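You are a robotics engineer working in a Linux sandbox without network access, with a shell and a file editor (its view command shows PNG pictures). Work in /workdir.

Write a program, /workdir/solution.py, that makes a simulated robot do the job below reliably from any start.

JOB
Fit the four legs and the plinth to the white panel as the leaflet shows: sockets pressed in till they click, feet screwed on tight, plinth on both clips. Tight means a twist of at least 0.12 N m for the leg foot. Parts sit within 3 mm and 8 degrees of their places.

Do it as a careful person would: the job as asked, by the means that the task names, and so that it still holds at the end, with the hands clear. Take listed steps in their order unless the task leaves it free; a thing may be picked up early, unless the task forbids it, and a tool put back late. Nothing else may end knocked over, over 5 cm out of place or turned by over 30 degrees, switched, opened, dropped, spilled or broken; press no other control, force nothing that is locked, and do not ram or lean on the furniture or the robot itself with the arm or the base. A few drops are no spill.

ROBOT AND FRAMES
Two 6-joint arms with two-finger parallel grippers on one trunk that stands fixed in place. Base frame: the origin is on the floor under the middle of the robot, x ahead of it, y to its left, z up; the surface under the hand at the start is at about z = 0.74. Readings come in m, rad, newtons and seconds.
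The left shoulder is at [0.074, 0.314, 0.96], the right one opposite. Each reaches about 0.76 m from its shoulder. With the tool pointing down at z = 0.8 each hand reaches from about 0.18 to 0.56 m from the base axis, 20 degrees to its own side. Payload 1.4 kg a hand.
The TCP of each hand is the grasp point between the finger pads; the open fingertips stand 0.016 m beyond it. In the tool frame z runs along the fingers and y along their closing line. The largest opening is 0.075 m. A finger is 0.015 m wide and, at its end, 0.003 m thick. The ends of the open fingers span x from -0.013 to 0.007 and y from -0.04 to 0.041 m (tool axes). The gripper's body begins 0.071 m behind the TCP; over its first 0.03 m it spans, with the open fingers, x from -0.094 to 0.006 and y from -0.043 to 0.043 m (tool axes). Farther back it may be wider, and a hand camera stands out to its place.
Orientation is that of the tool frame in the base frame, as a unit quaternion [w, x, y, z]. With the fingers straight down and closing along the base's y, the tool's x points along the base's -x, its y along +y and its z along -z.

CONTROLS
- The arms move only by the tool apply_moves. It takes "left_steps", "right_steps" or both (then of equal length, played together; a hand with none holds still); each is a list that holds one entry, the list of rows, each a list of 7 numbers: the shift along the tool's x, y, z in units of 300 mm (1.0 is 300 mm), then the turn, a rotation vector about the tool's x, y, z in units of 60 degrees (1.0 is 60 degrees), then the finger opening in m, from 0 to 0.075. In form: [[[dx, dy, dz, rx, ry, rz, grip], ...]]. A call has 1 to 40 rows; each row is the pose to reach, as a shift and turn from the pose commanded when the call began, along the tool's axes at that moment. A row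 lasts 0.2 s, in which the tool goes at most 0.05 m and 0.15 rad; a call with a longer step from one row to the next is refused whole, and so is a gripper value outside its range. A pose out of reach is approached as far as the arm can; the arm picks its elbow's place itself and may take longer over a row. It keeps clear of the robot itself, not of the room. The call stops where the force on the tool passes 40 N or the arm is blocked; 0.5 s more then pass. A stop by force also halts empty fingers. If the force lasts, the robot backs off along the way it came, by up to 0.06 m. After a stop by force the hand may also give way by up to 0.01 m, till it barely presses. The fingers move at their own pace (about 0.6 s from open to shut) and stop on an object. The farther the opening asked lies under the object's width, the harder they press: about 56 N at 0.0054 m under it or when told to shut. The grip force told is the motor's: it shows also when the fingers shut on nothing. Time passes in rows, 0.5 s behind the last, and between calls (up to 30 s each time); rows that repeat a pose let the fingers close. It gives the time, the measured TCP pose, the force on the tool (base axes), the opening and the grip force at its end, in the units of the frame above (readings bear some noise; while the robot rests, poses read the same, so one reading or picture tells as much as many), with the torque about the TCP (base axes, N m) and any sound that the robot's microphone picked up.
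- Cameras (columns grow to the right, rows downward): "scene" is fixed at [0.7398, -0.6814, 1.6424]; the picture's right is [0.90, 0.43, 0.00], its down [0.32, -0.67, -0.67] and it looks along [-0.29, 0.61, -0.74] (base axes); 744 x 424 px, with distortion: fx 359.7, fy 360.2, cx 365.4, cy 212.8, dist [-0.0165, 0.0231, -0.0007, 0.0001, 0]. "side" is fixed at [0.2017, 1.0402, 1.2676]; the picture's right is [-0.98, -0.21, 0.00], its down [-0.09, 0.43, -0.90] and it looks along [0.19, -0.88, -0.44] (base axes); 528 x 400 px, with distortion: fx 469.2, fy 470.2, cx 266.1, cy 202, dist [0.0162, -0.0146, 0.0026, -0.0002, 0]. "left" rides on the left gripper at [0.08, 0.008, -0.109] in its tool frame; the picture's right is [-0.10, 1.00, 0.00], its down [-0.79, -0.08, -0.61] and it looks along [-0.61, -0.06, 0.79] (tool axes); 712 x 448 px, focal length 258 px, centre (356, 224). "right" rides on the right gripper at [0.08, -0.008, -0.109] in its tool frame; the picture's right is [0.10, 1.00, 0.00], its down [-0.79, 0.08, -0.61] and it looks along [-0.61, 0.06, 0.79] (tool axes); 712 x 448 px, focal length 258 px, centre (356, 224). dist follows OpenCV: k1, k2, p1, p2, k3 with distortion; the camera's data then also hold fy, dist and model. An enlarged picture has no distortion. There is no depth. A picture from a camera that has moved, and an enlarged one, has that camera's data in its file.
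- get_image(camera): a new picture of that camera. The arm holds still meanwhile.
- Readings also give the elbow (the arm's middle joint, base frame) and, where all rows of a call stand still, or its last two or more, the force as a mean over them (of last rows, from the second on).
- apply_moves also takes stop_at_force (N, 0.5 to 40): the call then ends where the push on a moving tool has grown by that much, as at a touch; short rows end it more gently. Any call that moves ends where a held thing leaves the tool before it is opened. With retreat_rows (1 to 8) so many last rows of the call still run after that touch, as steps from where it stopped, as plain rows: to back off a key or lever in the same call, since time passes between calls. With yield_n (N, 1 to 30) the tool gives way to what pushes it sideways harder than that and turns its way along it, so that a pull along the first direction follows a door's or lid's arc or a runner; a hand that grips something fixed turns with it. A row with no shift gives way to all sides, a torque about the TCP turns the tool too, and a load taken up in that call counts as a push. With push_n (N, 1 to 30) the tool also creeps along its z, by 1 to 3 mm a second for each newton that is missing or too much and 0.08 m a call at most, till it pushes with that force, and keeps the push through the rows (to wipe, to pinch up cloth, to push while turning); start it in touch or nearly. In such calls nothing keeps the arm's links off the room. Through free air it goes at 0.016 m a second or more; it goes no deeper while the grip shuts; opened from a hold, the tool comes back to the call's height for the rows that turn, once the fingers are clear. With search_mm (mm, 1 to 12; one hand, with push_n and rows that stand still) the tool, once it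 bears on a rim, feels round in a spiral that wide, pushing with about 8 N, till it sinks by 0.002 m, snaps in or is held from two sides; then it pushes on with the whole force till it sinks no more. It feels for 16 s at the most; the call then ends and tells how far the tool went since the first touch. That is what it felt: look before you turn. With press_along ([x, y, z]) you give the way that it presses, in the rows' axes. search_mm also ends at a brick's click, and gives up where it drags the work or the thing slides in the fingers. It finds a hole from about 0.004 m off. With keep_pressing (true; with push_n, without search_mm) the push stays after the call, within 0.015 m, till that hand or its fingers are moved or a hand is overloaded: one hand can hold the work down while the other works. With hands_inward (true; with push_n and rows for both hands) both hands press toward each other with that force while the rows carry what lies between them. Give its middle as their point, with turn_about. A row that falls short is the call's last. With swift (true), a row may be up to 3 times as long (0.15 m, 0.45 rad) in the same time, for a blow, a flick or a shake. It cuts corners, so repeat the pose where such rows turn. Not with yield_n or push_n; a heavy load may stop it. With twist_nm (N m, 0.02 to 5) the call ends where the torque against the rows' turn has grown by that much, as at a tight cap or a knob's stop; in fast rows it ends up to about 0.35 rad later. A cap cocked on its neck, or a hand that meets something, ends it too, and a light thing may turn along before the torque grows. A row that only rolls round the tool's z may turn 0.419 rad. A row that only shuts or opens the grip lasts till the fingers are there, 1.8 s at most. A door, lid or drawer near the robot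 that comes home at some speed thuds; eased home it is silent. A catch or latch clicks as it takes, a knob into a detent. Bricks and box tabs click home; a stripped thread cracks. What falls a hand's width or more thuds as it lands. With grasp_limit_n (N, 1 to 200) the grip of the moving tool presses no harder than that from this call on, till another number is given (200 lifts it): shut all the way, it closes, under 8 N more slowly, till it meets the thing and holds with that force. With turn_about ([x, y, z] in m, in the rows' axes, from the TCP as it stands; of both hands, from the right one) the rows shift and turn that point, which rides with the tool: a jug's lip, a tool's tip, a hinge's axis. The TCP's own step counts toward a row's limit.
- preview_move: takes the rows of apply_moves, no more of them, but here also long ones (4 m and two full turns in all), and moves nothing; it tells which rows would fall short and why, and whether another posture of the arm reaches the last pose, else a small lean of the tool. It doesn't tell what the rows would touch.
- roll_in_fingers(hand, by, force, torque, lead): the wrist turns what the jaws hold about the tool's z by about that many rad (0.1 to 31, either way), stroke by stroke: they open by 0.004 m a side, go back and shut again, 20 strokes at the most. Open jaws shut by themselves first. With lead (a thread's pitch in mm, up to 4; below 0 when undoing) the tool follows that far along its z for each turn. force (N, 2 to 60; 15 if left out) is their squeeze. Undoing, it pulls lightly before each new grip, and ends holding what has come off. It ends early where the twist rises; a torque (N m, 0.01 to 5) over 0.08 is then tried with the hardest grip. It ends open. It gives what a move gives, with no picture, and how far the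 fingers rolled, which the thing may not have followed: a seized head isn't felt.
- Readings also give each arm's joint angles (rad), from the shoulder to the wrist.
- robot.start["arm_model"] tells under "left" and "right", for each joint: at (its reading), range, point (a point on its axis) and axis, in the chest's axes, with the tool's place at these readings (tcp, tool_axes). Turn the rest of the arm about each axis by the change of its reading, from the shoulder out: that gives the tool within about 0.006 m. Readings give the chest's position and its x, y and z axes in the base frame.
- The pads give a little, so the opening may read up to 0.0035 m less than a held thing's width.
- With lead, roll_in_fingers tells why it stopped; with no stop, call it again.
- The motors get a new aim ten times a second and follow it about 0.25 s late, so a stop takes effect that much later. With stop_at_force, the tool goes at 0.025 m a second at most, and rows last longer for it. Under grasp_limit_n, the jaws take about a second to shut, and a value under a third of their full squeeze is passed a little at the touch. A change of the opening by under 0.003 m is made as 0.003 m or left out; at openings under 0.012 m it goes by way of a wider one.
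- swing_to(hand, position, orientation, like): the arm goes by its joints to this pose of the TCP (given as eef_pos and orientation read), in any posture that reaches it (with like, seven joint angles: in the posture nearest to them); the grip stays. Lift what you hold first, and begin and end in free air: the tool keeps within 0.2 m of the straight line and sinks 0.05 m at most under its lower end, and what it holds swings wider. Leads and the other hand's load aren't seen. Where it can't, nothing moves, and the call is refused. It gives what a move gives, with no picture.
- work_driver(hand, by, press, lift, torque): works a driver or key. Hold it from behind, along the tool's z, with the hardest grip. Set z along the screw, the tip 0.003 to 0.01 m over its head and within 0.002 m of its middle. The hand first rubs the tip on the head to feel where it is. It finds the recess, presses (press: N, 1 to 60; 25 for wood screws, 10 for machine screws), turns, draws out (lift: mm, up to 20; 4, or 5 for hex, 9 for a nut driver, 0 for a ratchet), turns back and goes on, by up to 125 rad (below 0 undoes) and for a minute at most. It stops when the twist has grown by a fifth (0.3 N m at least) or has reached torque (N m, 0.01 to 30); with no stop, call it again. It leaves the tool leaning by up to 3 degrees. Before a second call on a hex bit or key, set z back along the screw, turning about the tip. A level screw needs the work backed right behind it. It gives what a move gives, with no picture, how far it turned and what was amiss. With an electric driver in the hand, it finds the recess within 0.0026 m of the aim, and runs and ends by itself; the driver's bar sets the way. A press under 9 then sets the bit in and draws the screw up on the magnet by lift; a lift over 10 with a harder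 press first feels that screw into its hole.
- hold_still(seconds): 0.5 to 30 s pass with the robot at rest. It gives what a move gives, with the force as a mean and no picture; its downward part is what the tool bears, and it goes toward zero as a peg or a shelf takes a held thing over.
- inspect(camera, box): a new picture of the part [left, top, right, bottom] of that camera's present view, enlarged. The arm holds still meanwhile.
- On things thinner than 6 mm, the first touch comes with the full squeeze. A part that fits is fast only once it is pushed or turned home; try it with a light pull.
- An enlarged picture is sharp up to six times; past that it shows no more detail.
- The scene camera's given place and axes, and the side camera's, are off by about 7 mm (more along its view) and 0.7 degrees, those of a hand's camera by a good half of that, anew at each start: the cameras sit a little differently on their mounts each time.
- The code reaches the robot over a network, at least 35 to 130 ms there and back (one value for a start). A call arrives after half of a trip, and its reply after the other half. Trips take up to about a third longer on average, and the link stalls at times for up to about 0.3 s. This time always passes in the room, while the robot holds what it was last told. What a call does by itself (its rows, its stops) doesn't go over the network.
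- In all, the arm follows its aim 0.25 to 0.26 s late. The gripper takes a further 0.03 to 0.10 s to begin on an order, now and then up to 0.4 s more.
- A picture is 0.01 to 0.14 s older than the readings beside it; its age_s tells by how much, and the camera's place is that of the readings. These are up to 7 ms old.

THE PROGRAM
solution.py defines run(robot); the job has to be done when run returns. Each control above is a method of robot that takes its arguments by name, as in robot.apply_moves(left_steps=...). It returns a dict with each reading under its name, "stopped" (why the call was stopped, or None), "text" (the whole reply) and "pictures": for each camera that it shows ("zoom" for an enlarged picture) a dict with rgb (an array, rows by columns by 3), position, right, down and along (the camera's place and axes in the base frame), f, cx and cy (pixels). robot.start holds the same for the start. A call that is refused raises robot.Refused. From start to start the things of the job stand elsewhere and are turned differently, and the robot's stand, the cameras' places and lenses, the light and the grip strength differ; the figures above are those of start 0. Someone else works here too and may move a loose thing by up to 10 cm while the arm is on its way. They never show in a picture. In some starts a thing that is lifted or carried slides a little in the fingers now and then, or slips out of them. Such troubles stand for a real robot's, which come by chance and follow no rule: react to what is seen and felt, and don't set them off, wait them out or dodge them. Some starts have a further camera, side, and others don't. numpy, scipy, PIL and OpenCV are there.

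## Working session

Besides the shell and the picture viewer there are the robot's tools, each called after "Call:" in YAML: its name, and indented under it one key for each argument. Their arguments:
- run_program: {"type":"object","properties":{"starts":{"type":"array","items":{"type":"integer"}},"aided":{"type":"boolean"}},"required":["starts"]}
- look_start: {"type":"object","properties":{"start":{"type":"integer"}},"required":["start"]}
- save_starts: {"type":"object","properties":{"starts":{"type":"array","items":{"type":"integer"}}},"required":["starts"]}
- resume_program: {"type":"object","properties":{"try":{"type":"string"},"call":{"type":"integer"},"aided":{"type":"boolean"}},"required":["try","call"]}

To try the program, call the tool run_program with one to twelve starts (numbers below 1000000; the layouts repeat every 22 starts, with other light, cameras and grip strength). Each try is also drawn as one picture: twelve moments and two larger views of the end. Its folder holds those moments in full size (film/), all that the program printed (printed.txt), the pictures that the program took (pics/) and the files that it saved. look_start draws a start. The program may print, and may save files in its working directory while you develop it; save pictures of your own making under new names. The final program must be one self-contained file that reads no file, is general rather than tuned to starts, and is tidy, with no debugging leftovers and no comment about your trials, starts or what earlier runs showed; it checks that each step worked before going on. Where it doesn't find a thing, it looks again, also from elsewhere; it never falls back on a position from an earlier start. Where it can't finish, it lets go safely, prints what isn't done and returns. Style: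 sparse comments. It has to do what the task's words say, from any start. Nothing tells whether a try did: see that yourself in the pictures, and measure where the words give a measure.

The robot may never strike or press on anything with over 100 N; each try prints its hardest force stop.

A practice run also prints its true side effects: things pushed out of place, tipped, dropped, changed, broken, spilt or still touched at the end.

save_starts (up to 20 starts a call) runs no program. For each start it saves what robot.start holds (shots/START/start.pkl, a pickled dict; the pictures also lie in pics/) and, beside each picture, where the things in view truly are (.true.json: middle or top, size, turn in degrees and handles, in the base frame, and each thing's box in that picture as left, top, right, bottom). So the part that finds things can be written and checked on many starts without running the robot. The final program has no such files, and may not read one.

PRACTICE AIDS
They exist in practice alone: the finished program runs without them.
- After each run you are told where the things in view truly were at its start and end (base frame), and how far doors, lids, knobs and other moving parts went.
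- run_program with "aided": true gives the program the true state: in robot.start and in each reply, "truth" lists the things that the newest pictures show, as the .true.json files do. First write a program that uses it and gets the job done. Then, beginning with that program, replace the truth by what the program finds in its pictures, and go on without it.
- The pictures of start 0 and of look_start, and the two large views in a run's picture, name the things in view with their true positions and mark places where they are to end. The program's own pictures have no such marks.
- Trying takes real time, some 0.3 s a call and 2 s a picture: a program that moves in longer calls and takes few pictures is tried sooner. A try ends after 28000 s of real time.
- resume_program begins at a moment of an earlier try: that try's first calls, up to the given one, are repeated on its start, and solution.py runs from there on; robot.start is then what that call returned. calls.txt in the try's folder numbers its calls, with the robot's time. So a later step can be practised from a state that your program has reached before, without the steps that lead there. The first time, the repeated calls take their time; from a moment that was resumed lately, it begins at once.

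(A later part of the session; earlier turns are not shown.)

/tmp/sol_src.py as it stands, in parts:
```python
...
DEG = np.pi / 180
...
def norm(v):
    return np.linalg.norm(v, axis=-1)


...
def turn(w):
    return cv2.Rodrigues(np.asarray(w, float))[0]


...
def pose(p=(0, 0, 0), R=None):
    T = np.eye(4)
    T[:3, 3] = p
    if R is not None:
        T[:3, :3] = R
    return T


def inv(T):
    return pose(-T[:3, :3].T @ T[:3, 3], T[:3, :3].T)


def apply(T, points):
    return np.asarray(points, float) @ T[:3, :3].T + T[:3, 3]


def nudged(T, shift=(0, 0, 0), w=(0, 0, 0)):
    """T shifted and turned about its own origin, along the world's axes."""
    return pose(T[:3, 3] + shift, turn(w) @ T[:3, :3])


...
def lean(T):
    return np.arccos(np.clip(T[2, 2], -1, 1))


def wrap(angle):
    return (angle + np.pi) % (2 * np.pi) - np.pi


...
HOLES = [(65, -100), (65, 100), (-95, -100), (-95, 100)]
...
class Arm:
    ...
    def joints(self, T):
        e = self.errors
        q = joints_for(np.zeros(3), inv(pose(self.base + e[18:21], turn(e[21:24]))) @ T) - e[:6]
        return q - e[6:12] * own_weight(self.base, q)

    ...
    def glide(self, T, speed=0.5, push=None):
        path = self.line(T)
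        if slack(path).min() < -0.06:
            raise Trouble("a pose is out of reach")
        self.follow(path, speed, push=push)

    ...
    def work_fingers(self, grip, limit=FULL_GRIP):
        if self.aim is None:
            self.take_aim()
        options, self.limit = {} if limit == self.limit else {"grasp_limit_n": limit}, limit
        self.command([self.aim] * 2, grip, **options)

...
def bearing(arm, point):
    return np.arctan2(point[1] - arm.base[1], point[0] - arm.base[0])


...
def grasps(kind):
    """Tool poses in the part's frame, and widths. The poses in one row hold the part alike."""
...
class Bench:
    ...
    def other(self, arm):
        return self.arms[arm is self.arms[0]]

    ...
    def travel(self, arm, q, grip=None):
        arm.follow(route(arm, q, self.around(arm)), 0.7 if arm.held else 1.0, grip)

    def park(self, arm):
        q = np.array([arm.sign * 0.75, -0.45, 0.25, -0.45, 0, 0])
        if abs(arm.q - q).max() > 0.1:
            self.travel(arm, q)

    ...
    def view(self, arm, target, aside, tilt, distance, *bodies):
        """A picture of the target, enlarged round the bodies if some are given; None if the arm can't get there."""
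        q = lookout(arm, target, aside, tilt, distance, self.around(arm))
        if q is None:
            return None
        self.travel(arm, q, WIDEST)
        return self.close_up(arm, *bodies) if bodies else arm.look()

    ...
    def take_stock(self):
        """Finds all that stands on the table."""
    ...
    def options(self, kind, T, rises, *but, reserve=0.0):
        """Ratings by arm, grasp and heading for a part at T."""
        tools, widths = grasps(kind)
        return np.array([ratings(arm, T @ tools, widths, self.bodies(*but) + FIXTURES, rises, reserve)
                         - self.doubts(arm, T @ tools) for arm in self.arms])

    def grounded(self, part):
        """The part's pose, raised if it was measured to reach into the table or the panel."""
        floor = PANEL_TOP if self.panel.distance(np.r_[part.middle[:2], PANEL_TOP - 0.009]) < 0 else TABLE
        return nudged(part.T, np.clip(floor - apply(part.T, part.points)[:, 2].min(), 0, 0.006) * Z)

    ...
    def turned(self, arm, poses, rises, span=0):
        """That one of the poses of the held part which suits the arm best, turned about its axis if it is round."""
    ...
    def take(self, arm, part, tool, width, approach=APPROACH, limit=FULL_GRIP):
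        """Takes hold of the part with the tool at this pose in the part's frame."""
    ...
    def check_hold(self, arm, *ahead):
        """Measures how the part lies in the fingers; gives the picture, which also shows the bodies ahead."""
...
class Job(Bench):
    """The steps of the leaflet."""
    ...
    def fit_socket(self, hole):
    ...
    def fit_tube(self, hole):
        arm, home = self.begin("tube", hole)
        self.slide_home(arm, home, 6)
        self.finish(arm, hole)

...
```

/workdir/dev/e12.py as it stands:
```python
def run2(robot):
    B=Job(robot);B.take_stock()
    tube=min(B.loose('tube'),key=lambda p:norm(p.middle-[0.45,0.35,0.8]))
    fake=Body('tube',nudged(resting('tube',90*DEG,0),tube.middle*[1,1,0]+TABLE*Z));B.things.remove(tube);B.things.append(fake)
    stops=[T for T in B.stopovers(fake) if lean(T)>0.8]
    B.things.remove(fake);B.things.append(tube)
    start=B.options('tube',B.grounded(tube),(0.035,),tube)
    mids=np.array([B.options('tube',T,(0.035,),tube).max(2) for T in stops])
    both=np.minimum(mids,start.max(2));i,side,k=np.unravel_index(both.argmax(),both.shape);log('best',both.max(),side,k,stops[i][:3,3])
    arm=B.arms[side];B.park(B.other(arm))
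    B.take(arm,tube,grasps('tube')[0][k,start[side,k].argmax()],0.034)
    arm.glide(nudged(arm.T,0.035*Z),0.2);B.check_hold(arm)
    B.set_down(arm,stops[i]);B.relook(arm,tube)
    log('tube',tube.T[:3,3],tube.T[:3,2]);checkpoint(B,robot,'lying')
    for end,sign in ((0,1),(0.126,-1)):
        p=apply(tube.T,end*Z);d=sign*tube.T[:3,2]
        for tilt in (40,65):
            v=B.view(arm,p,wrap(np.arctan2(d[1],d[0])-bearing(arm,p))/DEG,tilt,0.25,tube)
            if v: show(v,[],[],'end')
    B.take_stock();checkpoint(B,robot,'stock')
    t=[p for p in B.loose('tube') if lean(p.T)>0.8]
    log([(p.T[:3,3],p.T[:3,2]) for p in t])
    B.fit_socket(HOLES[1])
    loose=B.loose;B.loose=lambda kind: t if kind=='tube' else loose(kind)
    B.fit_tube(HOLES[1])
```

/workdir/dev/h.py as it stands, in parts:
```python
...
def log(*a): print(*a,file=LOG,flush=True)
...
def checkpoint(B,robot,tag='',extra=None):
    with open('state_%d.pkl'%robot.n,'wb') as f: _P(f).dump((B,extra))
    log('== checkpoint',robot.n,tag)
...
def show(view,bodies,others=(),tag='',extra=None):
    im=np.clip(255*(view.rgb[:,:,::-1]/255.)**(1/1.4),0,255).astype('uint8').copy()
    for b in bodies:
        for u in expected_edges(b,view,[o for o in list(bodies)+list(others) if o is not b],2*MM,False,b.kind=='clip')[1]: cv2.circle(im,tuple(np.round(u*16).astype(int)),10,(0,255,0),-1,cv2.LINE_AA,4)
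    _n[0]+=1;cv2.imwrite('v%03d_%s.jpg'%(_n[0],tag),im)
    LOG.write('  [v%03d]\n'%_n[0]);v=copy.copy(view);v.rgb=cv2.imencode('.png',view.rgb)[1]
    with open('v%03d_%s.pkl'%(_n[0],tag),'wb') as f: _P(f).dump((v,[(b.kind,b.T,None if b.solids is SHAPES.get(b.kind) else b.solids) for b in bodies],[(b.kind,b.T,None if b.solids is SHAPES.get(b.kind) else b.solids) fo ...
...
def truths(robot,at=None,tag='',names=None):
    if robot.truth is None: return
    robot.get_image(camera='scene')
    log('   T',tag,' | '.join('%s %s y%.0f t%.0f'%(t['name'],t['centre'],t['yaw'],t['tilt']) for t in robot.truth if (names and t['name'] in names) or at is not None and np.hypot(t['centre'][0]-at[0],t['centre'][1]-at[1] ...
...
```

```bash
cd /workdir; cat dev/p1_math.py dev/p5_room.py dev/p7_grasp.py dev/h.py
```

```text
"""Fits four legs and a plinth to the panel: sockets, tubes, clips, feet, plinth."""
import collections
import copy
import functools
import itertools

import cv2
import numpy as np
from scipy import ndimage
from scipy.linalg import block_diag
from scipy.optimize import least_squares
from scipy.spatial import ConvexHull
from scipy.spatial.transform import Rotation

MM = 0.001
DEG = np.pi / 180
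TABLE = 0.74
X, Y, Z = np.eye(3)


class Trouble(Exception):
    """A step did not work; it may be tried again."""


class Lost(Trouble):
    """A part is not where it was thought to be."""


class Slipped(Lost):
    """The held part has left the fingers."""


# ---------------------------------------------------------------- poses

def norm(v):
    return np.linalg.norm(v, axis=-1)


def unit(v):
    return v / np.maximum(norm(v), 1e-12)[..., None]


def turn(w):
    return cv2.Rodrigues(np.asarray(w, float))[0]


def turn_of(R):
    return Rotation.from_matrix(R[..., :3, :3]).as_rotvec()


def pose(p=(0, 0, 0), R=None):
    T = np.eye(4)
    T[:3, 3] = p
    if R is not None:
        T[:3, :3] = R
    return T


def inv(T):
    return pose(-T[:3, :3].T @ T[:3, 3], T[:3, :3].T)


def apply(T, points):
    return np.asarray(points, float) @ T[:3, :3].T + T[:3, 3]


def nudged(T, shift=(0, 0, 0), w=(0, 0, 0)):
    """T shifted and turned about its own origin, along the world's axes."""
    return pose(T[:3, 3] + shift, turn(w) @ T[:3, :3])


def gap(A, B):
    """The shift and turn that take A to B."""
    return np.r_[B[:3, 3] - A[:3, 3], turn_of(B[:3, :3] @ A[:3, :3].T)]


def between(A, B, t):
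    d = gap(A, B) * t
    return nudged(A, d[:3], d[3:])


def onto(a, b):
    """The shortest turn that takes direction a to b."""
    c = np.cross(a, b)
    return (unit(c) if norm(c) > 1e-9 else X) * np.arctan2(norm(c), a @ b)


def lean(T):
    return np.arccos(np.clip(T[2, 2], -1, 1))


def wrap(angle):
    return (angle + np.pi) % (2 * np.pi) - np.pi


def ring(n):
    t = np.arange(n) * 2 * np.pi / n
    return np.c_[np.cos(t), np.sin(t), np.zeros(n)]


# ---------------------------------------------------------------- arm kinematics

DOWN = np.diag([-1.0, 1.0, -1.0])
LINKS = np.array([[0, 0, 0], [0.02, 0, 0], [0, 0, 0.264], [0.245, 0, 0.06], [0, 0, -0.074], [0, 0, 0]])
AXES = [2, 1, 1, 1, 0, 2]
TCP = np.array([0.044, 0, 0.1663])
LOW = np.array([-2.0, -1.1, -1.17, -2.9, -1.4, -1.95])
HIGH = np.array([2.0, 1.9, 1.36, -0.15, 1.4, 1.95])
STIFFNESS = np.array([80.0, 80, 80, 10, 10, 10])


def pointing(heading, tilt=0.0):
    """Tool axes with the fingers down, then tilted up toward the heading."""
    return turn(Z * heading) @ turn(-Y * tilt) @ DOWN


def chain(base, q):
    """Tool poses, joint places and joint axes for joint angles q (..., 6)."""
    q = np.asarray(q, float)
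    R = np.broadcast_to(np.eye(3), q.shape[:-1] + (3, 3)).copy()
    p = base
    places, axes = [], []
    for i, k in enumerate(AXES):
        p = p + R @ LINKS[i]
        places.append(p)
        axes.append(R[..., k].copy())
        c, s = np.cos(q[..., i, None]), np.sin(q[..., i, None])
        a, b = R[..., (k + 1) % 3].copy(), R[..., (k + 2) % 3].copy()
        R[..., (k + 1) % 3], R[..., (k + 2) % 3] = c * a + s * b, c * b - s * a
    T = np.zeros(q.shape[:-1] + (4, 4))
    T[..., :3, :3] = R @ DOWN
    T[..., :3, 3] = p + T[..., :3, :3] @ TCP
    T[..., 3, 3] = 1
    return T, np.stack(places, -2), np.stack(axes, -2)


def joints_for(base, T):
    """Joint angles for tool poses T (..., 4, 4); NaN out of reach."""
    R = T[..., :3, :3]
    w = T[..., :3, 3] - R @ TCP - base
    yaw = np.arctan2(w[..., 1], w[..., 0])
    c, s = np.cos(yaw)[..., None], np.sin(yaw)[..., None]
    M = R @ DOWN
    m0, m1 = c * M[..., 0, :] + s * M[..., 1, :], c * M[..., 1, :] - s * M[..., 0, :]
    pitch = np.arctan2(m0[..., 2], M[..., 2, 2])
    r = np.hypot(w[..., 0], w[..., 1]) - LINKS[1, 0] - LINKS[4, 2] * np.sin(pitch)
    h = w[..., 2] - LINKS[4, 2] * np.cos(pitch)
    upper, fore = norm(LINKS[2:4])
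    cos = (r * r + h * h - upper ** 2 - fore ** 2) / (2 * upper * fore)
    bend = np.arccos(np.where(abs(cos) <= 1, cos, np.nan))
    shoulder = np.arctan2(r, h) - np.arctan2(fore * np.sin(bend), upper + fore * cos)
    elbow = bend - np.arctan2(LINKS[3, 0], LINKS[3, 2])
    return np.stack([yaw, shoulder, elbow, pitch - shoulder - elbow,
                     np.arcsin(np.clip(-m1[..., 2], -1, 1)), np.arctan2(m1[..., 0], m1[..., 1])], -1)


def slack(q):
    """How far the joints stay from their ends; below zero where q can't be had."""
    return np.nan_to_num(np.minimum(q - LOW, HIGH - q), nan=-9.0).min(-1)


def own_weight(base, q):
    """Rough torque of the arm's own weight on each joint."""
    T, places, axes = chain(base, q)
    middles = [(places[..., i, :] + places[..., i + 1, :]) / 2 for i in (1, 2, 3, 4)]
    middles.append(places[..., 5, :] + 0.07 * T[..., :3, 2])
    torque = np.zeros(np.shape(q))
    for i, (weight, middle) in enumerate(zip((14.4, 9.6, 4.6, 3.9, 5.9), middles), 2):
        arm = middle[..., None, :] - places[..., :i, :]
        torque[..., :i] += weight * (arm[..., 0] * axes[..., :i, 1] - arm[..., 1] * axes[..., :i, 0])
    return torque



# ---------------------------------------------------------------- keeping clear

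FIXTURES = [Body("robot", pose(), [box((-100, 159), (-424, 424), (700, 909))]),
            *(Body("robot", pose(), [Round(880, 1030, 62, BLACK, at=(60, y))]) for y in (300, -300)),
            Body("leaflet", pose(), [Block([(x, y, z) for y in (-900, 900) for x, z in
                                            ((745, 740), (860, 990), (950, 1500), (1100, 740))], WHITE)])]
UNSEEN = Body("unseen", pose(), [box((200, 800), (-750, 750), (740, 900))])
PALM = [(x * MM, y * MM, -68 * MM) for x in range(-77, 0, 17) for y in range(-30, 31, 20)]
HAND_POINTS = np.vstack([solid.skin(16 * MM) for solid in HOUSING + CAMERA_ARM] + [PALM])
FINGER_POINTS = np.vstack([solid.skin(9 * MM) for solid in fingers(0.002)[::2]])


def arm_cloud(arm, q, width):
    """Points and their radii that cover the hand and the links behind it, for joint angles q (n, 6)."""
    T = arm.truly(q)
    _, places, axes = chain(arm.base + arm.errors[18:21], q + arm.errors[:6])
    hand = np.vstack([FINGER_POINTS, HAND_POINTS]) @ T[:, :3, :3].transpose(0, 2, 1) + T[:, None, :3, 3]
    hand[:, :len(FINGER_POINTS)] += np.sign(FINGER_POINTS[:, 1:2]) * (T[:, :3, 1] * np.c_[width / 2 - MM])[:, None]
    motor = places[:, 4] + 0.045 * axes[:, 4]
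    links = [places[:, 4], motor, (motor + places[:, 3]) / 2]
    links += [places[:, 3] + t * (places[:, 2] - places[:, 3]) for t in (0, 0.15, 0.3, 0.5, 0.75, 1)]
    radii = np.r_[np.zeros(hand.shape[1]), np.full(len(links), 0.042)]
    return np.concatenate([hand, np.stack(links, 1)], 1), radii


def clearance(points, radii, bodies, enough=0.04, table=True):
    """For each set of points (n, m, 3), the least distance to the table and the bodies."""
    radii, flat = np.broadcast_to(radii, points.shape[:2]).ravel(), points.reshape(-1, 3)
    columns, least = flat.T.copy(), np.minimum(flat[:, 2] - TABLE * table - radii, enough)
    for body in bodies:
        corners = apply(body.T, body.points)
        low, high = corners.min(0) - enough, corners.max(0) + enough
        near = np.flatnonzero((columns[1] + radii > low[1]) & (columns[1] - radii < high[1]))
        for k in (2, 0):
            near = near[(columns[k, near] + radii[near] > low[k]) & (columns[k, near] - radii[near] < high[k])]
        if len(near):
            least[near] = np.minimum(least[near], body.distance(flat[near]) - radii[near])
    return least.reshape(points.shape[:2]).min(1)


def carried(arm, q, part, hold):
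    T = arm.truly(q) @ hold
    return part.points @ T[:, :3, :3].transpose(0, 2, 1) + T[:, None, :3, 3]


def as_obstacle(arm, q, width):
    points, radii = arm_cloud(arm, q[None], width)
    links = [Body("link", pose(p)) for p in points[0][radii > 0]]
    return links + [Body("hand", arm.truly(q), fingers(width) + HOUSING + CAMERA_ARM)]


def climb(arm, q, room):
    """Small steps from the joint angles q toward height and room."""
    path, steps = [q], unit(np.random.default_rng(0).normal(size=(70, 6))) * [0.025, 0.025, 0.04, 0.06, 0.06, 0.08]
    while len(path) < 22:
        near = path[-1] + steps[slack(path[-1] + steps) > min(slack(path[-1]), 0.02) - 1e-6]
        free = room(near)
        worth = arm.truly(near)[:, 2, 3] + 0.025 * np.log(np.clip(free, 0, 0.03) + 0.003) + 10 * np.minimum(free, 0)
        path.append(near[worth.argmax()])
    return path[::3]


def route(arm, goal, bodies):
    """A way to the joint angles that keeps clear of the bodies, rising from the shoulder where need be."""

    def room(q):
        free = clearance(*arm_cloud(arm, q, arm.width), bodies)
        if arm.held:
            free = np.minimum(free, clearance(carried(arm, q, arm.held, arm.hold), 0.0, bodies))
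        return free

    def raised(q, by):
        return np.maximum(q - by * np.array([0, 1, -0.25 * (by > 0.5), 0, 0, 0]), np.minimum(LOW, q))

    def paths():
        yield from arches([arm.q], [goal])
        if best[0] < -0.008:
            out, into = climb(arm, arm.q, room), climb(arm, goal, room)[::-1]
            for ends in ((out, [goal]), ([arm.q], into), (out, into)):
                yield from arches(*ends)

    def arches(out, into):
        for up, down in sorted(itertools.product((0, 0.12, 0.25, 0.45, 0.7), repeat=2), key=sum):
            yield [*out, raised(out[-1], up), raised(into[0], down), *into]

    ends = np.array([arm.q, goal])
    tight, spots = room(ends), arm.truly(ends)[:, :3, 3]
    best = (-np.inf,)
    for path in paths():
        q = np.vstack([np.linspace(a, b, int(abs(b - a).max() / 0.05) + 2) for a, b in zip(path, path[1:])])
        away = norm(arm.truly(q)[:, None, :3, 3] - spots)
        wanted = np.minimum(0.03, (np.minimum(tight, 0.03) - 0.003 + 0.15 * away).min(1))
        free = room(q)
        best = max(best, ((free - wanted).min(), path[1:], free.min()), key=lambda way: way[0])
        if best[0] >= 0:
            break
    log("route %.4f %.4f" % (best[0], best[2]), len(best[1])) if best[0] < -0.005 or len(best[1]) > 3 else 0
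    if best[0] < -0.015 and best[2] < min(tight.min() - 0.002, 0.006):
        raise Trouble(f"the {arm.side} arm finds no free way")
    return best[1]


def viewpoint(arm, target, heading, tilt, distance, aside=0.0):
    """Joint angles from which the camera sees the target, clear of the fingers."""
    R = pointing(heading, tilt)
    ray = arm.mount[:3, :3] @ unit(np.array([aside, -0.42, 1]))
    return arm.joints(pose(target - R @ (arm.mount[:3, 3] + ray * distance), R))


def bearing(arm, point):
    return np.arctan2(point[1] - arm.base[1], point[0] - arm.base[0])


def lookout(arm, target, aside, tilt, distance, bodies):
    """The viewpoint nearest to the one asked for that the arm can take with room to spare."""
    for more, farther in sorted(itertools.product(range(0, 50, 5), (0, 0.03, 0.06, 0.1, -0.04)),
                                key=lambda change: change[0] + 400 * abs(change[1])):
        q = viewpoint(arm, target, bearing(arm, target) + aside * DEG, (tilt + more) * DEG, distance + farther)
        if slack(q) > 0.06 and clearance(*arm_cloud(arm, q[None], arm.width), bodies)[0] > 0.025:
            return q
    return None


# ---------------------------------------------------------------- choosing grasps

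# Width between the fingers, height of the pinch on the part, how far beyond the TCP the pinch lies,
# and how far the part can slide without falling (mm).
GRIPS = {"socket": (43, 30, 5, 16), "tube": (34, 100, 0, 32), "foot": (51, 38, 3, 16), "clip": (42, 13, 9, 8),
         "plinth": (16, 131, 4, 16)}
FLAT = ("panel", "block", "high block", "robot")
AJAR = 0.018
# The last stations on the way to a grasp: back along the fingers, and up.
APPROACH, FROM_THE_SIDE = ((0.03, 0), (0.03, 0.05)), ((0.025, 0), (0.05, 0))


@functools.cache
def grasps(kind):
    """Tool poses in the part's frame, and widths. The poses in one row hold the part alike."""
    width, height, beyond, _ = GRIPS[kind]

    def row(tilt, headings, x=0.0, width=width, y=0.0):
        return np.array([pose(np.array([x, y, height]) * MM, pointing(heading * DEG, tilt * DEG))
                         @ pose(np.array([2, 0, -beyond]) * MM) for heading in headings]), width * MM

    if kind == "clip":
        rows = [row(tilt, [heading], *((6.75, 55.5) if abs(heading) == 90 else ()))
                for tilt in (-25, 0, 20, 35, 42, 50) for heading in range(-180, 180, 15)]
        rows += [row(tilt, [heading], 6.75, 55.5) for tilt in (-42, -50) for heading in (-90, 90)]
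        rows += [row(-46, [heading]) for heading in (-180, -150, -135, -45, -30, 0, 30, 45, 135, 150)]
        rows += [(pose(CLIP_TOP * MM * Z, turn(X * np.pi)) @ tools, width) for tools, width in rows]
    elif kind == "plinth":
        rows = [row(tilt, [90 * sign], 8, y=-back * sign) for sign in (1, -1)
                for tilt, back in ((0, 0), (20, 0), (33, 0), (40, 14), (45, 20), (52, 30), (60, 34))]
    else:
        rows = [row(tilt, range(0, 360, 10)) for tilt in [*range(-180, 180, 10), 15, 25, 35, 45, 55]]
    points = np.vstack([solid.skin(4 * MM) for solid in SHAPES[kind]])
    rows = [(tools, width) for tools, width in rows
            if Body("hand", tools[0], fingers(width + 2 * MM) + HOUSING + CAMERA_ARM).distance(points).min() > 0]
    return tuple(np.array(v) for v in zip(*rows))


def round_grasps(places, beyond):
    """Tool poses round a part's axis, 10 degrees apart: one row for each tilt and height."""
    return np.array([[pose(height * MM * Z, pointing(heading * DEG, tilt * DEG)) @ pose(np.array([2, 0, -beyond]) * MM)
                      for heading in range(0, 360, 10)] for tilt, height in places])


TUBE_HOLDS = round_grasps(itertools.product((-70, -62, -54, -46, 70), (60, 72, 84)), 7)
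FOOT_TURNS = round_grasps([(tilt, 38) for tilt in (0, 8, 16, 24, 32, 40, 48, 56, 64, 72)], 4)


def backed(T, back, up=0.0):
    """Tool poses drawn back along the fingers and raised."""
    T = T.copy()
    T[..., :3, 3] += up * Z - back * T[..., :3, 2]
    return T


def ratings(arm, tools, widths, bodies, rises=(), reserve=0.0, approach=APPROACH):
    """How well the arm can come to each tool pose with open fingers, and rise from it; -inf where it can't."""
    q = arm.joints(np.array([backed(tools, *way) for way in [(0, 0), *approach, *((0, up) for up in rises)]]))
    spare = slack(q).min(0)
    rating = np.full(spare.shape, -np.inf)
    able = (spare > 0.03) & (tools[..., 2, 2] < -0.3) & (q[..., 2].min(0) > LOW[2] + reserve)
    if able.any():
        q = q[:, able]
        cloud = arm_cloud(arm, q.reshape(-1, 6), np.tile(np.broadcast_to(widths, len(tools))[able.nonzero()[0]] + AJAR, len(q)))
        flat, loose = (clearance(*cloud, [body for body in bodies if (body.kind in FLAT) == low], enough, low)
                       .reshape(len(q), -1).min(0) for low, enough in ((True, 0.005), (False, 0.013)))
        ease = np.minimum(spare[able] / 0.25, 1) - np.arccos(-tools[able][:, 2, 2]) - abs(q[0, :, 4:]) @ [0.6, 0.15]
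        rating[able] = np.where((flat > MM) & (loose > 2 * MM), 150 * loose + 100 * flat + ease, -np.inf)
    return rating
import pickle,time,sys,traceback
np.set_printoptions(precision=4,suppress=True,linewidth=190)
LOG=open('log.txt','w')
def log(*a): print(*a,file=LOG,flush=True)
KNOWN=('stops so far','clock','left_','right_','chest','left joints','right joints')
class Logged:
    def __init__(s,r): s.r=r;s.start=r.start;s.Refused=r.Refused;s.n=0;s.truth=r.start.get('truth')
    def __getattr__(s,name):
        def f(**kw):
            s.n+=1
            try: rep=getattr(s.r,name)(**kw)
            except s.r.Refused as e: log('  #%d'%s.n,name,'REFUSED',e);raise
            if 'truth' in rep: s.truth=rep['truth']
            if 'clock' in rep:
                extra=[l for l in rep['text'].split('\n') if l and not l.startswith(KNOWN) and not l.startswith('truth')]
                opt={k:v for k,v in kw.items() if not k.endswith('_steps') and k not in('position','orientation')}
                if extra or opt: log('  #%d'%s.n,'t%.0f'%rep['clock'],name,opt or '',' | '.join(extra))
            return rep
        return f
class _P(pickle.Pickler):
    def persistent_id(s,o):
        if isinstance(o,Logged): return ('robot',)
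        if isinstance(o,type) and globals().get(o.__name__) is o and o.__name__ in ('Arm','Bench','Job','Body','Round','Block','View','Part','Grasp'): return ('class',o.__name__)
        if o is UNSEEN: return ('class','UNSEEN')
class _U(pickle.Unpickler):
    def persistent_load(s,i): return s.robot if i[0]=='robot' else globals()[i[1]]
def checkpoint(B,robot,tag='',extra=None):
    with open('state_%d.pkl'%robot.n,'wb') as f: _P(f).dump((B,extra))
    log('== checkpoint',robot.n,tag)
def restore(robot,run,n):
    with open('/workdir/runs/%s/state_%d.pkl'%(run,n),'rb') as f:
        u=_U(f);u.robot=robot;robot.n=n;return u.load()
def packed(v): return dict(rgb=v.rgb,f=v.f,cx=v.centre[0]+PIXEL_ORIGIN,cy=v.centre[1]+PIXEL_ORIGIN,T=v.T,hidden=[(b.T) for b in v.hidden],width=v.width)
_n=[0]
def show(view,bodies,others=(),tag='',extra=None):
    im=np.clip(255*(view.rgb[:,:,::-1]/255.)**(1/1.4),0,255).astype('uint8').copy()
    for b in bodies:
        for u in expected_edges(b,view,[o for o in list(bodies)+list(others) if o is not b],2*MM,False,b.kind=='clip')[1]: cv2.circle(im,tuple(np.round(u*16).astype(int)),10,(0,255,0),-1,cv2.LINE_AA,4)
    _n[0]+=1;cv2.imwrite('v%03d_%s.jpg'%(_n[0],tag),im)
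    LOG.write('  [v%03d]\n'%_n[0]);v=copy.copy(view);v.rgb=cv2.imencode('.png',view.rgb)[1]
    with open('v%03d_%s.pkl'%(_n[0],tag),'wb') as f: _P(f).dump((v,[(b.kind,b.T,None if b.solids is SHAPES.get(b.kind) else b.solids) for b in bodies],[(b.kind,b.T,None if b.solids is SHAPES.get(b.kind) else b.solids) for b in others],extra))
def run2(robot): work(Job(robot))
def run(robot):
  try: run2(Logged(robot))
  except Exception: print(traceback.format_exc()[-300:]);log(traceback.format_exc())
def upgrade(B):
    for k,v in dict(table=B.panel.T.copy(),surveys=1,done=set(),tried=[],failed=[]).items(): B.__dict__.setdefault(k,v)
    for a in B.arms:
        for k,v in dict(hold=pose(),limit=200,span=0.,way_out=(),load=0.,borne=np.zeros(6),twist=0.).items(): a.__dict__.setdefault(k,v)
    for b in B.things:
        b.__dict__.setdefault('found',1.)
        if b.kind in SHAPES: b.solids=SHAPES[b.kind]
    return B
def truths(robot,at=None,tag='',names=None):
    if robot.truth is None: return
    robot.get_image(camera='scene')
    log('   T',tag,' | '.join('%s %s y%.0f t%.0f'%(t['name'],t['centre'],t['yaw'],t['tilt']) for t in robot.truth if (names and t['name'] in names) or at is not None and np.hypot(t['centre'][0]-at[0],t['centre'][1]-at[1])<0.03))
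def load_view(path):
    with open(path,'rb') as f: v,b,o,extra=_U(f).load()
    v.rgb=cv2.imdecode(v.rgb,1);return v,[Body(*x) for x in b],[Body(*x) for x in o],extra
def snapshot(job):
    r=job.arms[0].robot;_n[0]+=1;ims=[]
    for cam in ('scene','left','right'):
        ims.append(cv2.resize(np.asarray(r.get_image(camera=cam)['pictures'][cam]['rgb'])[:,:,::-1],(712,424)))
    cv2.imwrite('v%03d_fault.jpg'%_n[0],np.hstack(ims));checkpoint(job,r,'fault')
```

```bash
cd /workdir; cat dev/p3_vision.py; cat dev/L dev/build.py dev/ld.py; nproc; free -g
```

```text
# ---------------------------------------------------------------- pictures and model fitting

class View:
    """A picture, its camera's pose, and the bodies of the robot that hide a part of it."""

    def __init__(self, picture, T, hidden=()):
        self.rgb, self.T, self.hidden = np.asarray(picture["rgb"]), T, list(hidden)
        self.f, self.centre = picture["f"], np.array([picture["cx"], picture["cy"]]) - PIXEL_ORIGIN
        self.size = np.array(self.rgb.shape[1::-1])

    @property
    def eye(self):
        return self.T[:3, 3]

    def covered(self, bodies):
        """The pixels in which the bodies lie."""
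        mask = np.zeros(self.rgb.shape[:2], np.uint8)
        for body in bodies:
            for solid in body.solids:
                pixels, depth = self.project(apply(body.T, solid.skin(10 * MM)))
                if (depth > 0.01).sum() > 2:
                    cv2.fillConvexPoly(mask, cv2.convexHull(np.int32(8 * pixels[depth > 0.01])), 1, shift=3)
        return mask

    def uncovered(self, bodies=()):
        return 1 - cv2.dilate(self.covered(self.hidden + list(bodies)), np.ones((5, 5), np.uint8))

    def from_above(self, image, grid):
        """The image's values on a level grid of points; zero where the picture doesn't show them."""
        corner = np.array([grid[0, 1] - grid[0, 0], grid[1, 0] - grid[0, 0], grid[0, 0] - self.eye])
        lens = np.array([[self.f, 0, self.centre[0]], [0, self.f, self.centre[1]], [0, 0, 1]])
        values = cv2.warpPerspective(image, lens @ (corner @ self.T[:3, :3]).T, grid.shape[1::-1],
                                     flags=cv2.INTER_NEAREST | cv2.WARP_INVERSE_MAP)
        x, y, z = grid[:, :1, 0] - self.eye[0], grid[:1, :, 1] - self.eye[1], grid[0, 0, 2] - self.eye[2]
        ahead = x * self.T[0, 2] + y * self.T[1, 2] + z * self.T[2, 2]
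        values[(ahead < 0.03) | (x * x + y * y + z * z > 0.65 ** 2)] = 0
        return values

    def project(self, points):
        p = (np.asarray(points) - self.eye) @ self.T[:3, :3]
        return self.centre + self.f * p[..., :2] / np.maximum(p[..., 2:], 1e-3), p[..., 2]

    def rays(self, pixels):
        return unit(np.c_[(pixels - self.centre) / self.f, np.ones(len(pixels))]) @ self.T[:3, :3].T

    def inside(self, pixels, border=1):
        return ((pixels >= border) & (pixels < self.size - 1 - border)).all(-1)

    def shows(self, points, others=()):
        """Which points lie in the picture with nothing in front of them."""
        pixels, depth = self.project(points)
        front = trace(self.eye, unit(points - self.eye), self.hidden + list(others))[0]
        return self.inside(pixels) & (depth > 0.02) & (front > norm(points - self.eye))


PIXEL_ORIGIN = 0.5


def trace(eye, rays, bodies):
    """For each ray the distance to the first body, that body's number and its expected colour."""
    depth, owner, colour = np.full(len(rays), np.inf), np.full(len(rays), -1), np.tile(WOOD, (len(rays), 1))
    for k, body in enumerate(bodies):
        to = body.middle - eye
        near = np.flatnonzero((to @ to - np.maximum(rays @ to, 0) ** 2) < body.radius ** 2 * 1.1)
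        if not len(near):
            continue
        R = body.T[:3, :3]
        o, d = (eye - body.T[:3, 3]) @ R, rays[near] @ R
        for solid in body.solids:
            t, normal, light = solid.hit(o, d)
            first = t < depth[near]
            if first.any():
                up = np.clip(normal[first] @ R[2], -0.2, 1)[:, None]
                i = near[first]
                depth[i], owner[i] = t[first], k
                colour[i] = (solid.side + up * (solid.colour - solid.side)) * light[first, None]
    return depth, owner, colour


def expected_edges(body, view, others, step, outline, vague=False):
    """The body's edge points that should show: places, pixels, normals and colour steps across them.

    With vague, a faint outline has a step of zero, which stands for any step.
    """
    local_eye = apply(inv(body.T), view.eye)
    points, tangents = (np.vstack(v) for v in zip(*(s.edges(local_eye, step) for s in body.solids)))
    points, tangents = apply(body.T, points), tangents @ body.T[:3, :3].T
    pixels, depth = view.project(points)
    keep = view.inside(pixels, 4) & (depth > 0.03)
    points, tangents, pixels, depth = points[keep], tangents[keep], pixels[keep], depth[keep]
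    normals = unit(view.project(points + 1e-5 * tangents)[0] - pixels)[:, ::-1] * [1, -1]
    aside = normals * (0.12 * MM * view.f / depth)[:, None]
    bodies = [body] + list(others) + view.hidden
    far, owner, colour = trace(view.eye, view.rays(np.vstack([pixels - aside, pixels + aside])), bodies)
    far, owner, colour = far.reshape(2, -1), owner.reshape(2, -1), colour.reshape(2, -1, 3)
    behind = far - norm(points - view.eye)
    change = np.log(colour[1] + 10) - np.log(colour[0] + 10)
    faint = vague & (norm(change) < 0.8) & (behind.max(0) > 0.008)
    change[faint] = 0
    keep = (owner == 0).any(0) & (behind > -MM).any(0) & (owner <= len(others)).all(0)
    keep = np.flatnonzero(keep & (faint | (norm(change) > (0.8 if outline else 0.3))))
    cell = 0.5 * step * view.f / norm(body.middle - view.eye)
    keep = keep[np.unique(np.floor(pixels[keep] / cell) @ [1, 1e4], return_index=True)[1]]
    return points[keep], pixels[keep], normals[keep], change[keep]


def find_edges(view, pixels, normals, change, reach):
    """How far along its normal each expected edge lies in the picture, and how plain it is there."""
    pitch = max(0.5, reach / 20)
    s = np.arange(-int(reach / pitch) - 5, int(reach / pitch) + 6) * pitch
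    along = normals[:, ::-1] * [1, -1]
    profile = 0
    for side in (-1.0, 0.0, 1.0):
        at = ((pixels + side * along)[:, None] + s[:, None] * normals[:, None]).astype(np.float32)
        profile = profile + cv2.remap(view.rgb, at, None, cv2.INTER_LINEAR, borderMode=cv2.BORDER_REPLICATE) / 3.0
    level, faint = np.log(profile + 10), ~change.any(1, keepdims=True)
    steps = level[:, 6:] - level[:, :-6]
    rise = np.where(faint, norm(steps), (steps * unit(change)[:, None]).sum(2)) / np.where(faint, 0.7, norm(change)[:, None])
    peak = (rise[:, 1:-1] >= rise[:, :-2]) & (rise[:, 1:-1] >= rise[:, 2:])
    merit = np.minimum(rise[:, 1:-1], 0.5) * peak * (1 - 0.5 * (s[4:-4] / s[-4]) ** 2)
    best, rows = merit.argmax(1), np.arange(len(pixels))
    level = (profile * unit(np.where(faint, steps[rows, best + 1], change))[:, None]).sum(2)
    slope = (level[:, 2:] - level[:, :-2])[rows[:, None], best[:, None] + np.arange(7)]
    weight = np.maximum(slope - 0.5 * slope.max(1, keepdims=True), 0) + 1e-9
    offset = s[best + 4] + (weight * np.arange(-3, 4)).sum(1) / weight.sum(1) * pitch
    return offset, merit[rows, best]


def refine(body, views, doubt, others=(), reaches=(6, 3, 1.5, 1), play=0.01, step=2.5 * MM, vague=False):
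    """Fits the body's pose to its edges in the views, each of which may be off by about play (mm).

    doubt is the spread of the pose that the body has now (mm and degrees, world axes) or its 6 x 6 information.
    Returns the share of the expected edges that were found in place, their number and the fit's information.
    """
    prior, views, n = body.T.copy(), [copy.copy(view) for view in views], 2 * len(views)
    if np.ndim(doubt) == 1:
        doubt = np.diag((np.array(doubt) * np.repeat([MM, DEG], 3)) ** -2.0)
    doubt = block_diag(doubt, np.eye(n) / (play * MM) ** 2)
    found, count, information, slid = 0.0, 0, np.zeros((6, 6)), np.zeros(n)
    sizes = [view.f / norm(body.middle - view.eye) for view in views]
    for reach in reaches:
        rows = []
        for k, view in enumerate(views):
            points, pixels, normals, change = expected_edges(body, view, others, step, reach > 4, vague)
            if len(points):
                p = (points - view.eye) @ view.T[:3, :3]
                scale = view.f / p[:, 2]
                miss, merit = find_edges(view, pixels, normals, change, max(2.0, reach * MM * np.median(scale)))
                across = np.c_[normals, -(normals * p[:, :2]).sum(1) / p[:, 2]] * scale[:, None] @ view.T[:3, :3].T
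                J = np.c_[across, np.cross(points - body.T[:3, 3], across), normals * sizes[k] @ np.eye(2, n, 2 * k)]
                rows.append((J, miss, merit > 0.1, scale, (norm(change) > 0.8) | ~change.any(1)))
        if not rows:
            continue
        J, miss, plain, scale, strong = (np.concatenate(v) for v in zip(*rows))
        noise = 0.3 + 0.12 * MM * scale
        d, pull = np.zeros(6 + n), doubt @ np.r_[gap(body.T, prior), -slid]
        for soft in (1.0, 0.7, 0.45, 0.3, 0.2, 0.2):
            width = np.maximum(noise * 1.5, soft * reach * MM * scale)
            weight = plain / (1 + ((miss - J @ d) / width) ** 2) ** 2 / (noise + width / 3) ** 2 / 4
            information = J.T @ (J * weight[:, None])
            d = np.linalg.solve(information + doubt, J.T @ (weight * miss) + pull)
        body.T, slid = nudged(body.T, d[:3], d[3:6]), slid + d[6:]
        for view, size, shift in zip(views, sizes, d[6:].reshape(-1, 2)):
            view.centre = view.centre + size * shift
        agree = plain & (abs(miss - J @ d) < 2.2 * noise)
        count, weight = int(agree.sum()), np.where(strong, 1, 0.15)
        found = agree @ weight / weight.sum()
    return found, count, information[:6, :6]


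def hinged(body, frame, spreads):
    """Information on the body's pose from spreads (mm, degrees) along and about a frame's axes."""
    lever = block_diag(frame[:3, :3].T, frame[:3, :3].T)
    lever[:3, 3:] = frame[:3, :3].T @ np.cross(frame[:3, 3] - body.T[:3, 3], np.eye(3))
    return lever.T @ np.diag((np.array(spreads) * np.repeat([MM, DEG], 3)) ** -2.0) @ lever
#!/bin/bash
# dev/L run : the log without noise
grep -v -E 'apply_moves  stops so far: [0-9]+(, the hardest at [0-9]+ N)?$|^trim|^seated' /workdir/runs/$1/log.txt
"""python3 dev/build.py [experiment.py]: concatenates the parts into solution.py"""
import glob,sys
parts=sorted(glob.glob('/workdir/dev/p[0-9]*.py'))
src=''.join(open(f).read() for f in parts)
for extra in sys.argv[1:]: src+='\n\n'+open('/workdir/dev/'+extra).read()
compile(src,'solution.py','exec')
open('/workdir/solution.py','w').write(src);print(len(src.splitlines()),'lines')
exec(open('/workdir/dev/tools.py').read())
def log(*a): print(*a)
def show(*a,**k): pass
class U(pickle.Unpickler):
    def persistent_load(s,i): return None if i[0]=='robot' else globals()[i[1]]
def state(run,n): return U(open(f'/workdir/runs/{run}/state_{n}.pkl','rb')).load()
def seen(path):
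    v,b,o,extra=U(open('/workdir/runs/'+path,'rb')).load()
    v.rgb=cv2.imdecode(v.rgb,1);return v,[Body(*x) for x in b],[Body(*x) for x in o],extra
2
               total        used        free      shared  buff/cache   available
Mem:               3           0           3           0           0           3
Swap:              0           0           0
```

```bash
cd /workdir; sed -i 's/B.set_down(arm,stops\[i\]);B.relook/B.set_down(arm,*stops);B.relook/' dev/e12.py; python3 dev/build.py h.py e12.py; dev/L 049_start3 | tail -20 | cut -c1-220
```

```text
2419 lines
relook tube 0.89 98 [-2.1 -0.7  1.5 -3.8  5.4  0.2]
  [v001]
grasp miss [ 0.8  0.3  0.6  1.1  1.7 -0.6] open 0.066
  width 0.0326 0.034
hold 0.90/105 0.90/105 [-0.7 -0.4  0.6 -9.9  3.3  5.2]
  [v002]
Traceback (most recent call last):
  File "solution.py", line 2371, in run
    try: run2(Logged(robot))
         ~~~~^^^^^^^^^^^^^^^
  File "solution.py", line 2407, in run2
    B.set_down(arm,stops[i]);B.relook(arm,tube)
    ~~~~~~~~~~^^^^^^^^^^^^^^
  File "solution.py", line 1689, in set_down
    part, T = arm.held, self.turned(arm, poses, (0.035,))
                        ~~~~~~~~~~~^^^^^^^^^^^^^^^^^^^^^^
  File "solution.py", line 1610, in turned
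    raise Trouble(f"the {arm.held.kind} can't be brought there as it is held")
<run_path>.Trouble: the tube can't be brought there as it is held
```

Call:
run_program:
  starts: [3]
  aided: true

```text
start 3: the program ran to its end; ended at 125 s after 83 calls; force stops 0; side effects: lg tube2 is still touched; picture: runs/050_start3/film.png
truly, at the start (base frame, m): leg tube middle [0.367, 0.498, 0.803], turned 76.0 degrees; leg tube middle [0.538, 0.553, 0.803], turned -91.0 degrees; leg tube middle [0.558, 0.332, 0.803], turned 159.0 degrees; leg tube middle [0.435, 0.505, 0.803], turned -42.0 degrees; plinth clip middle [0.622, 0.422, 0.748], turned 1.0 degrees; plinth clip middle [0.537, 0.405, 0.748], turned -128.0 degrees; plinth board middle [0.495, -0.309, 0.82], turned 175.0 degrees; leg socket middle [0.293, 0.571, 0.76], turned 16.0 degrees; leg socket middle [0.299, 0.324, 0.761], turned 38.0 degrees; leg socket middle [0.444, 0.414, 0.767], turned -90.0 degrees; leg socket middle [0.3, 0.408, 0.761], turned 172.0 degrees; leg foot middle [0.338, -0.126, 0.762], turned -115.0 degrees; leg foot middle [0.547, -0.414, 0.762], turned -106.0 degrees; leg foot middle [0.337, -0.213, 0.762], turned -71.0 degrees; leg foot middle [0.636, -0.115, 0.762], turned -154.0 degrees; end unit floor middle [0.46, 0.1, 0.749], turned -90.0 degrees
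truly, at the end (base frame, m): leg tube middle [0.367, 0.498, 0.803], turned 76.0 degrees; leg tube middle [0.538, 0.553, 0.803], turned -91.0 degrees; leg tube middle [0.556, 0.332, 0.832], turned 160.0 degrees; leg tube middle [0.435, 0.505, 0.803], turned -42.0 degrees; plinth clip middle [0.622, 0.422, 0.748], turned 1.0 degrees; plinth clip middle [0.537, 0.405, 0.748], turned -128.0 degrees; plinth board middle [0.495, -0.309, 0.82], turned 175.0 degrees; leg socket middle [0.293, 0.571, 0.76], turned 16.0 degrees; leg socket middle [0.299, 0.324, 0.761], turned 38.0 degrees; leg socket middle [0.444, 0.414, 0.767], turned -90.0 degrees; leg socket middle [0.3, 0.408, 0.761], turned 172.0 degrees; leg foot middle [0.338, -0.126, 0.762], turned -115.0 degrees; leg foot middle [0.547, -0.414, 0.762], turned -106.0 degrees; leg foot middle [0.337, -0.213, 0.762], turned -71.0 degrees; leg foot middle [0.636, -0.115, 0.762], turned -154.0 degrees; socket block middle [0.4, 0.37, 0.749], turned -90.0 degrees
part, T = arm.held, self.turned(arm, poses, (0.035,))
                        ~~~~~~~~~~~^^^^^^^^^^^^^^^^^^^^^^
  File "solution.py", line 1610, in turned
    raise Trouble(f"the {arm.held.kind} can't be brought there as it is held")
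<run_path>.Trouble: the tube can't be brought there as it is held
```

```bash
cd /workdir; cat > dev/e12.py <<'EOF'
def run2(robot):
    B=Job(robot);B.take_stock();checkpoint(B,robot,'first')
    tube=min(B.loose('tube'),key=lambda p:norm(p.middle-[0.45,0.35,0.8]))
    arm=B.arms[0];B.park(B.other(arm))
    start=B.options('tube',B.grounded(tube),(0.035,),tube)[0]
    k,h=np.unravel_index(start.argmax(),start.shape)
    B.take(arm,tube,grasps('tube')[0][k,h],0.034)
    arm.glide(nudged(arm.T,0.035*Z),0.2);B.check_hold(arm)
    base=apply(B.panel.T,[-0.01,0.06,0.012])
    poses=[pose(base,turn(Z*a*DEG)@turn(Y*30*DEG)) for a in (-90,-75,-105)]
    T=B.turned(arm,poses,(0.035,))
    B.travel(arm,arm.joints(nudged(T,0.035*Z)@inv(arm.hold)));arm.glide(T@inv(arm.hold),0.2)
    arm.held=None;arm.work_fingers(0.075);robot.hold_still(seconds=2);B.things.remove(tube)
    arm.glide(nudged(arm.T,0.08*Z),0.3);B.park(arm)
    truths(robot,names=['leg tube'])
    B.take_stock();checkpoint(B,robot,'stock')
    t=[p for p in B.loose('tube') if lean(p.T)>0.8]
    log([(p.T[:3,3],p.T[:3,2]) for p in t])
    tube=t[0]
    for end,sign in ((0,1),(0.126,-1)):
        p=apply(tube.T,end*Z);d=sign*tube.T[:3,2]
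        for arm in B.arms:
          for tilt in (40,65):
            v=B.view(arm,p,wrap(np.arctan2(d[1],d[0])-bearing(arm,p))/DEG,tilt,0.25,tube)
            if v: show(v,[],[],'end')
          B.park(arm)
    checkpoint(B,robot,'looked')
    loose=B.loose;B.loose=lambda kind: t if kind=='tube' else loose(kind)
    B.fit_socket(HOLES[1])
    B.fit_tube(HOLES[1])
    truths(robot,names=['leg tube'])
EOF
python3 dev/build.py h.py e12.py
```

```text
2425 lines
```

Call:
run_program:
  starts: [3]
  aided: true

```text
start 3: the program ran to its end; ended at 254 s after 162 calls; force stops 0; side effects: none; picture: runs/051_start3/film.png
truly, at the start (base frame, m): leg tube middle [0.367, 0.498, 0.803], turned 76.0 degrees; leg tube middle [0.538, 0.553, 0.803], turned -91.0 degrees; leg tube middle [0.558, 0.332, 0.803], turned 159.0 degrees; leg tube middle [0.435, 0.505, 0.803], turned -42.0 degrees; plinth clip middle [0.622, 0.422, 0.748], turned 1.0 degrees; plinth clip middle [0.537, 0.405, 0.748], turned -128.0 degrees; plinth board middle [0.495, -0.309, 0.82], turned 175.0 degrees; leg socket middle [0.293, 0.571, 0.76], turned 16.0 degrees; leg socket middle [0.299, 0.324, 0.761], turned 38.0 degrees; leg socket middle [0.444, 0.414, 0.767], turned -90.0 degrees; leg socket middle [0.3, 0.408, 0.761], turned 172.0 degrees; leg foot middle [0.338, -0.126, 0.762], turned -115.0 degrees; leg foot middle [0.547, -0.414, 0.762], turned -106.0 degrees; leg foot middle [0.337, -0.213, 0.762], turned -71.0 degrees; leg foot middle [0.636, -0.115, 0.762], turned -154.0 degrees; end unit floor middle [0.46, 0.1, 0.749], turned -90.0 degrees
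truly, at the end (base frame, m): leg tube middle [0.367, 0.498, 0.803], turned 76.0 degrees; leg tube middle [0.538, 0.553, 0.803], turned -91.0 degrees; leg tube middle [0.637, 0.039, 0.757], turned -175.0 degrees; leg tube middle [0.435, 0.505, 0.803], turned -42.0 degrees; plinth clip middle [0.622, 0.422, 0.748], turned 1.0 degrees; plinth clip middle [0.537, 0.405, 0.748], turned -128.0 degrees; plinth board middle [0.495, -0.309, 0.82], turned 175.0 degrees; leg socket middle [0.524, 0.2, 0.768], turned -45.0 degrees; leg socket middle [0.299, 0.324, 0.761], turned 38.0 degrees; leg socket middle [0.444, 0.414, 0.767], turned -90.0 degrees; leg socket middle [0.3, 0.408, 0.761], turned 172.0 degrees; leg foot middle [0.338, -0.126, 0.762], turned -115.0 degrees; leg foot middle [0.547, -0.414, 0.762], turned -106.0 degrees; leg foot middle [0.337, -0.213, 0.762], turned -71.0 degrees; leg foot middle [0.636, -0.115, 0.762], turned -154.0 degrees; end unit floor middle [0.46, 0.1, 0.749], turned -90.0 degrees
ution.py", line 1700, in fetch
    part, arm, tool, width, stop = self.plan(kind, end)
                                   ~~~~~~~~~^^^^^^^^^^^
  File "solution.py", line 1598, in plan
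    raise Trouble(f"no {kind} can be brought to its place")
<run_path>.Trouble: no tube can be brought to its place
```

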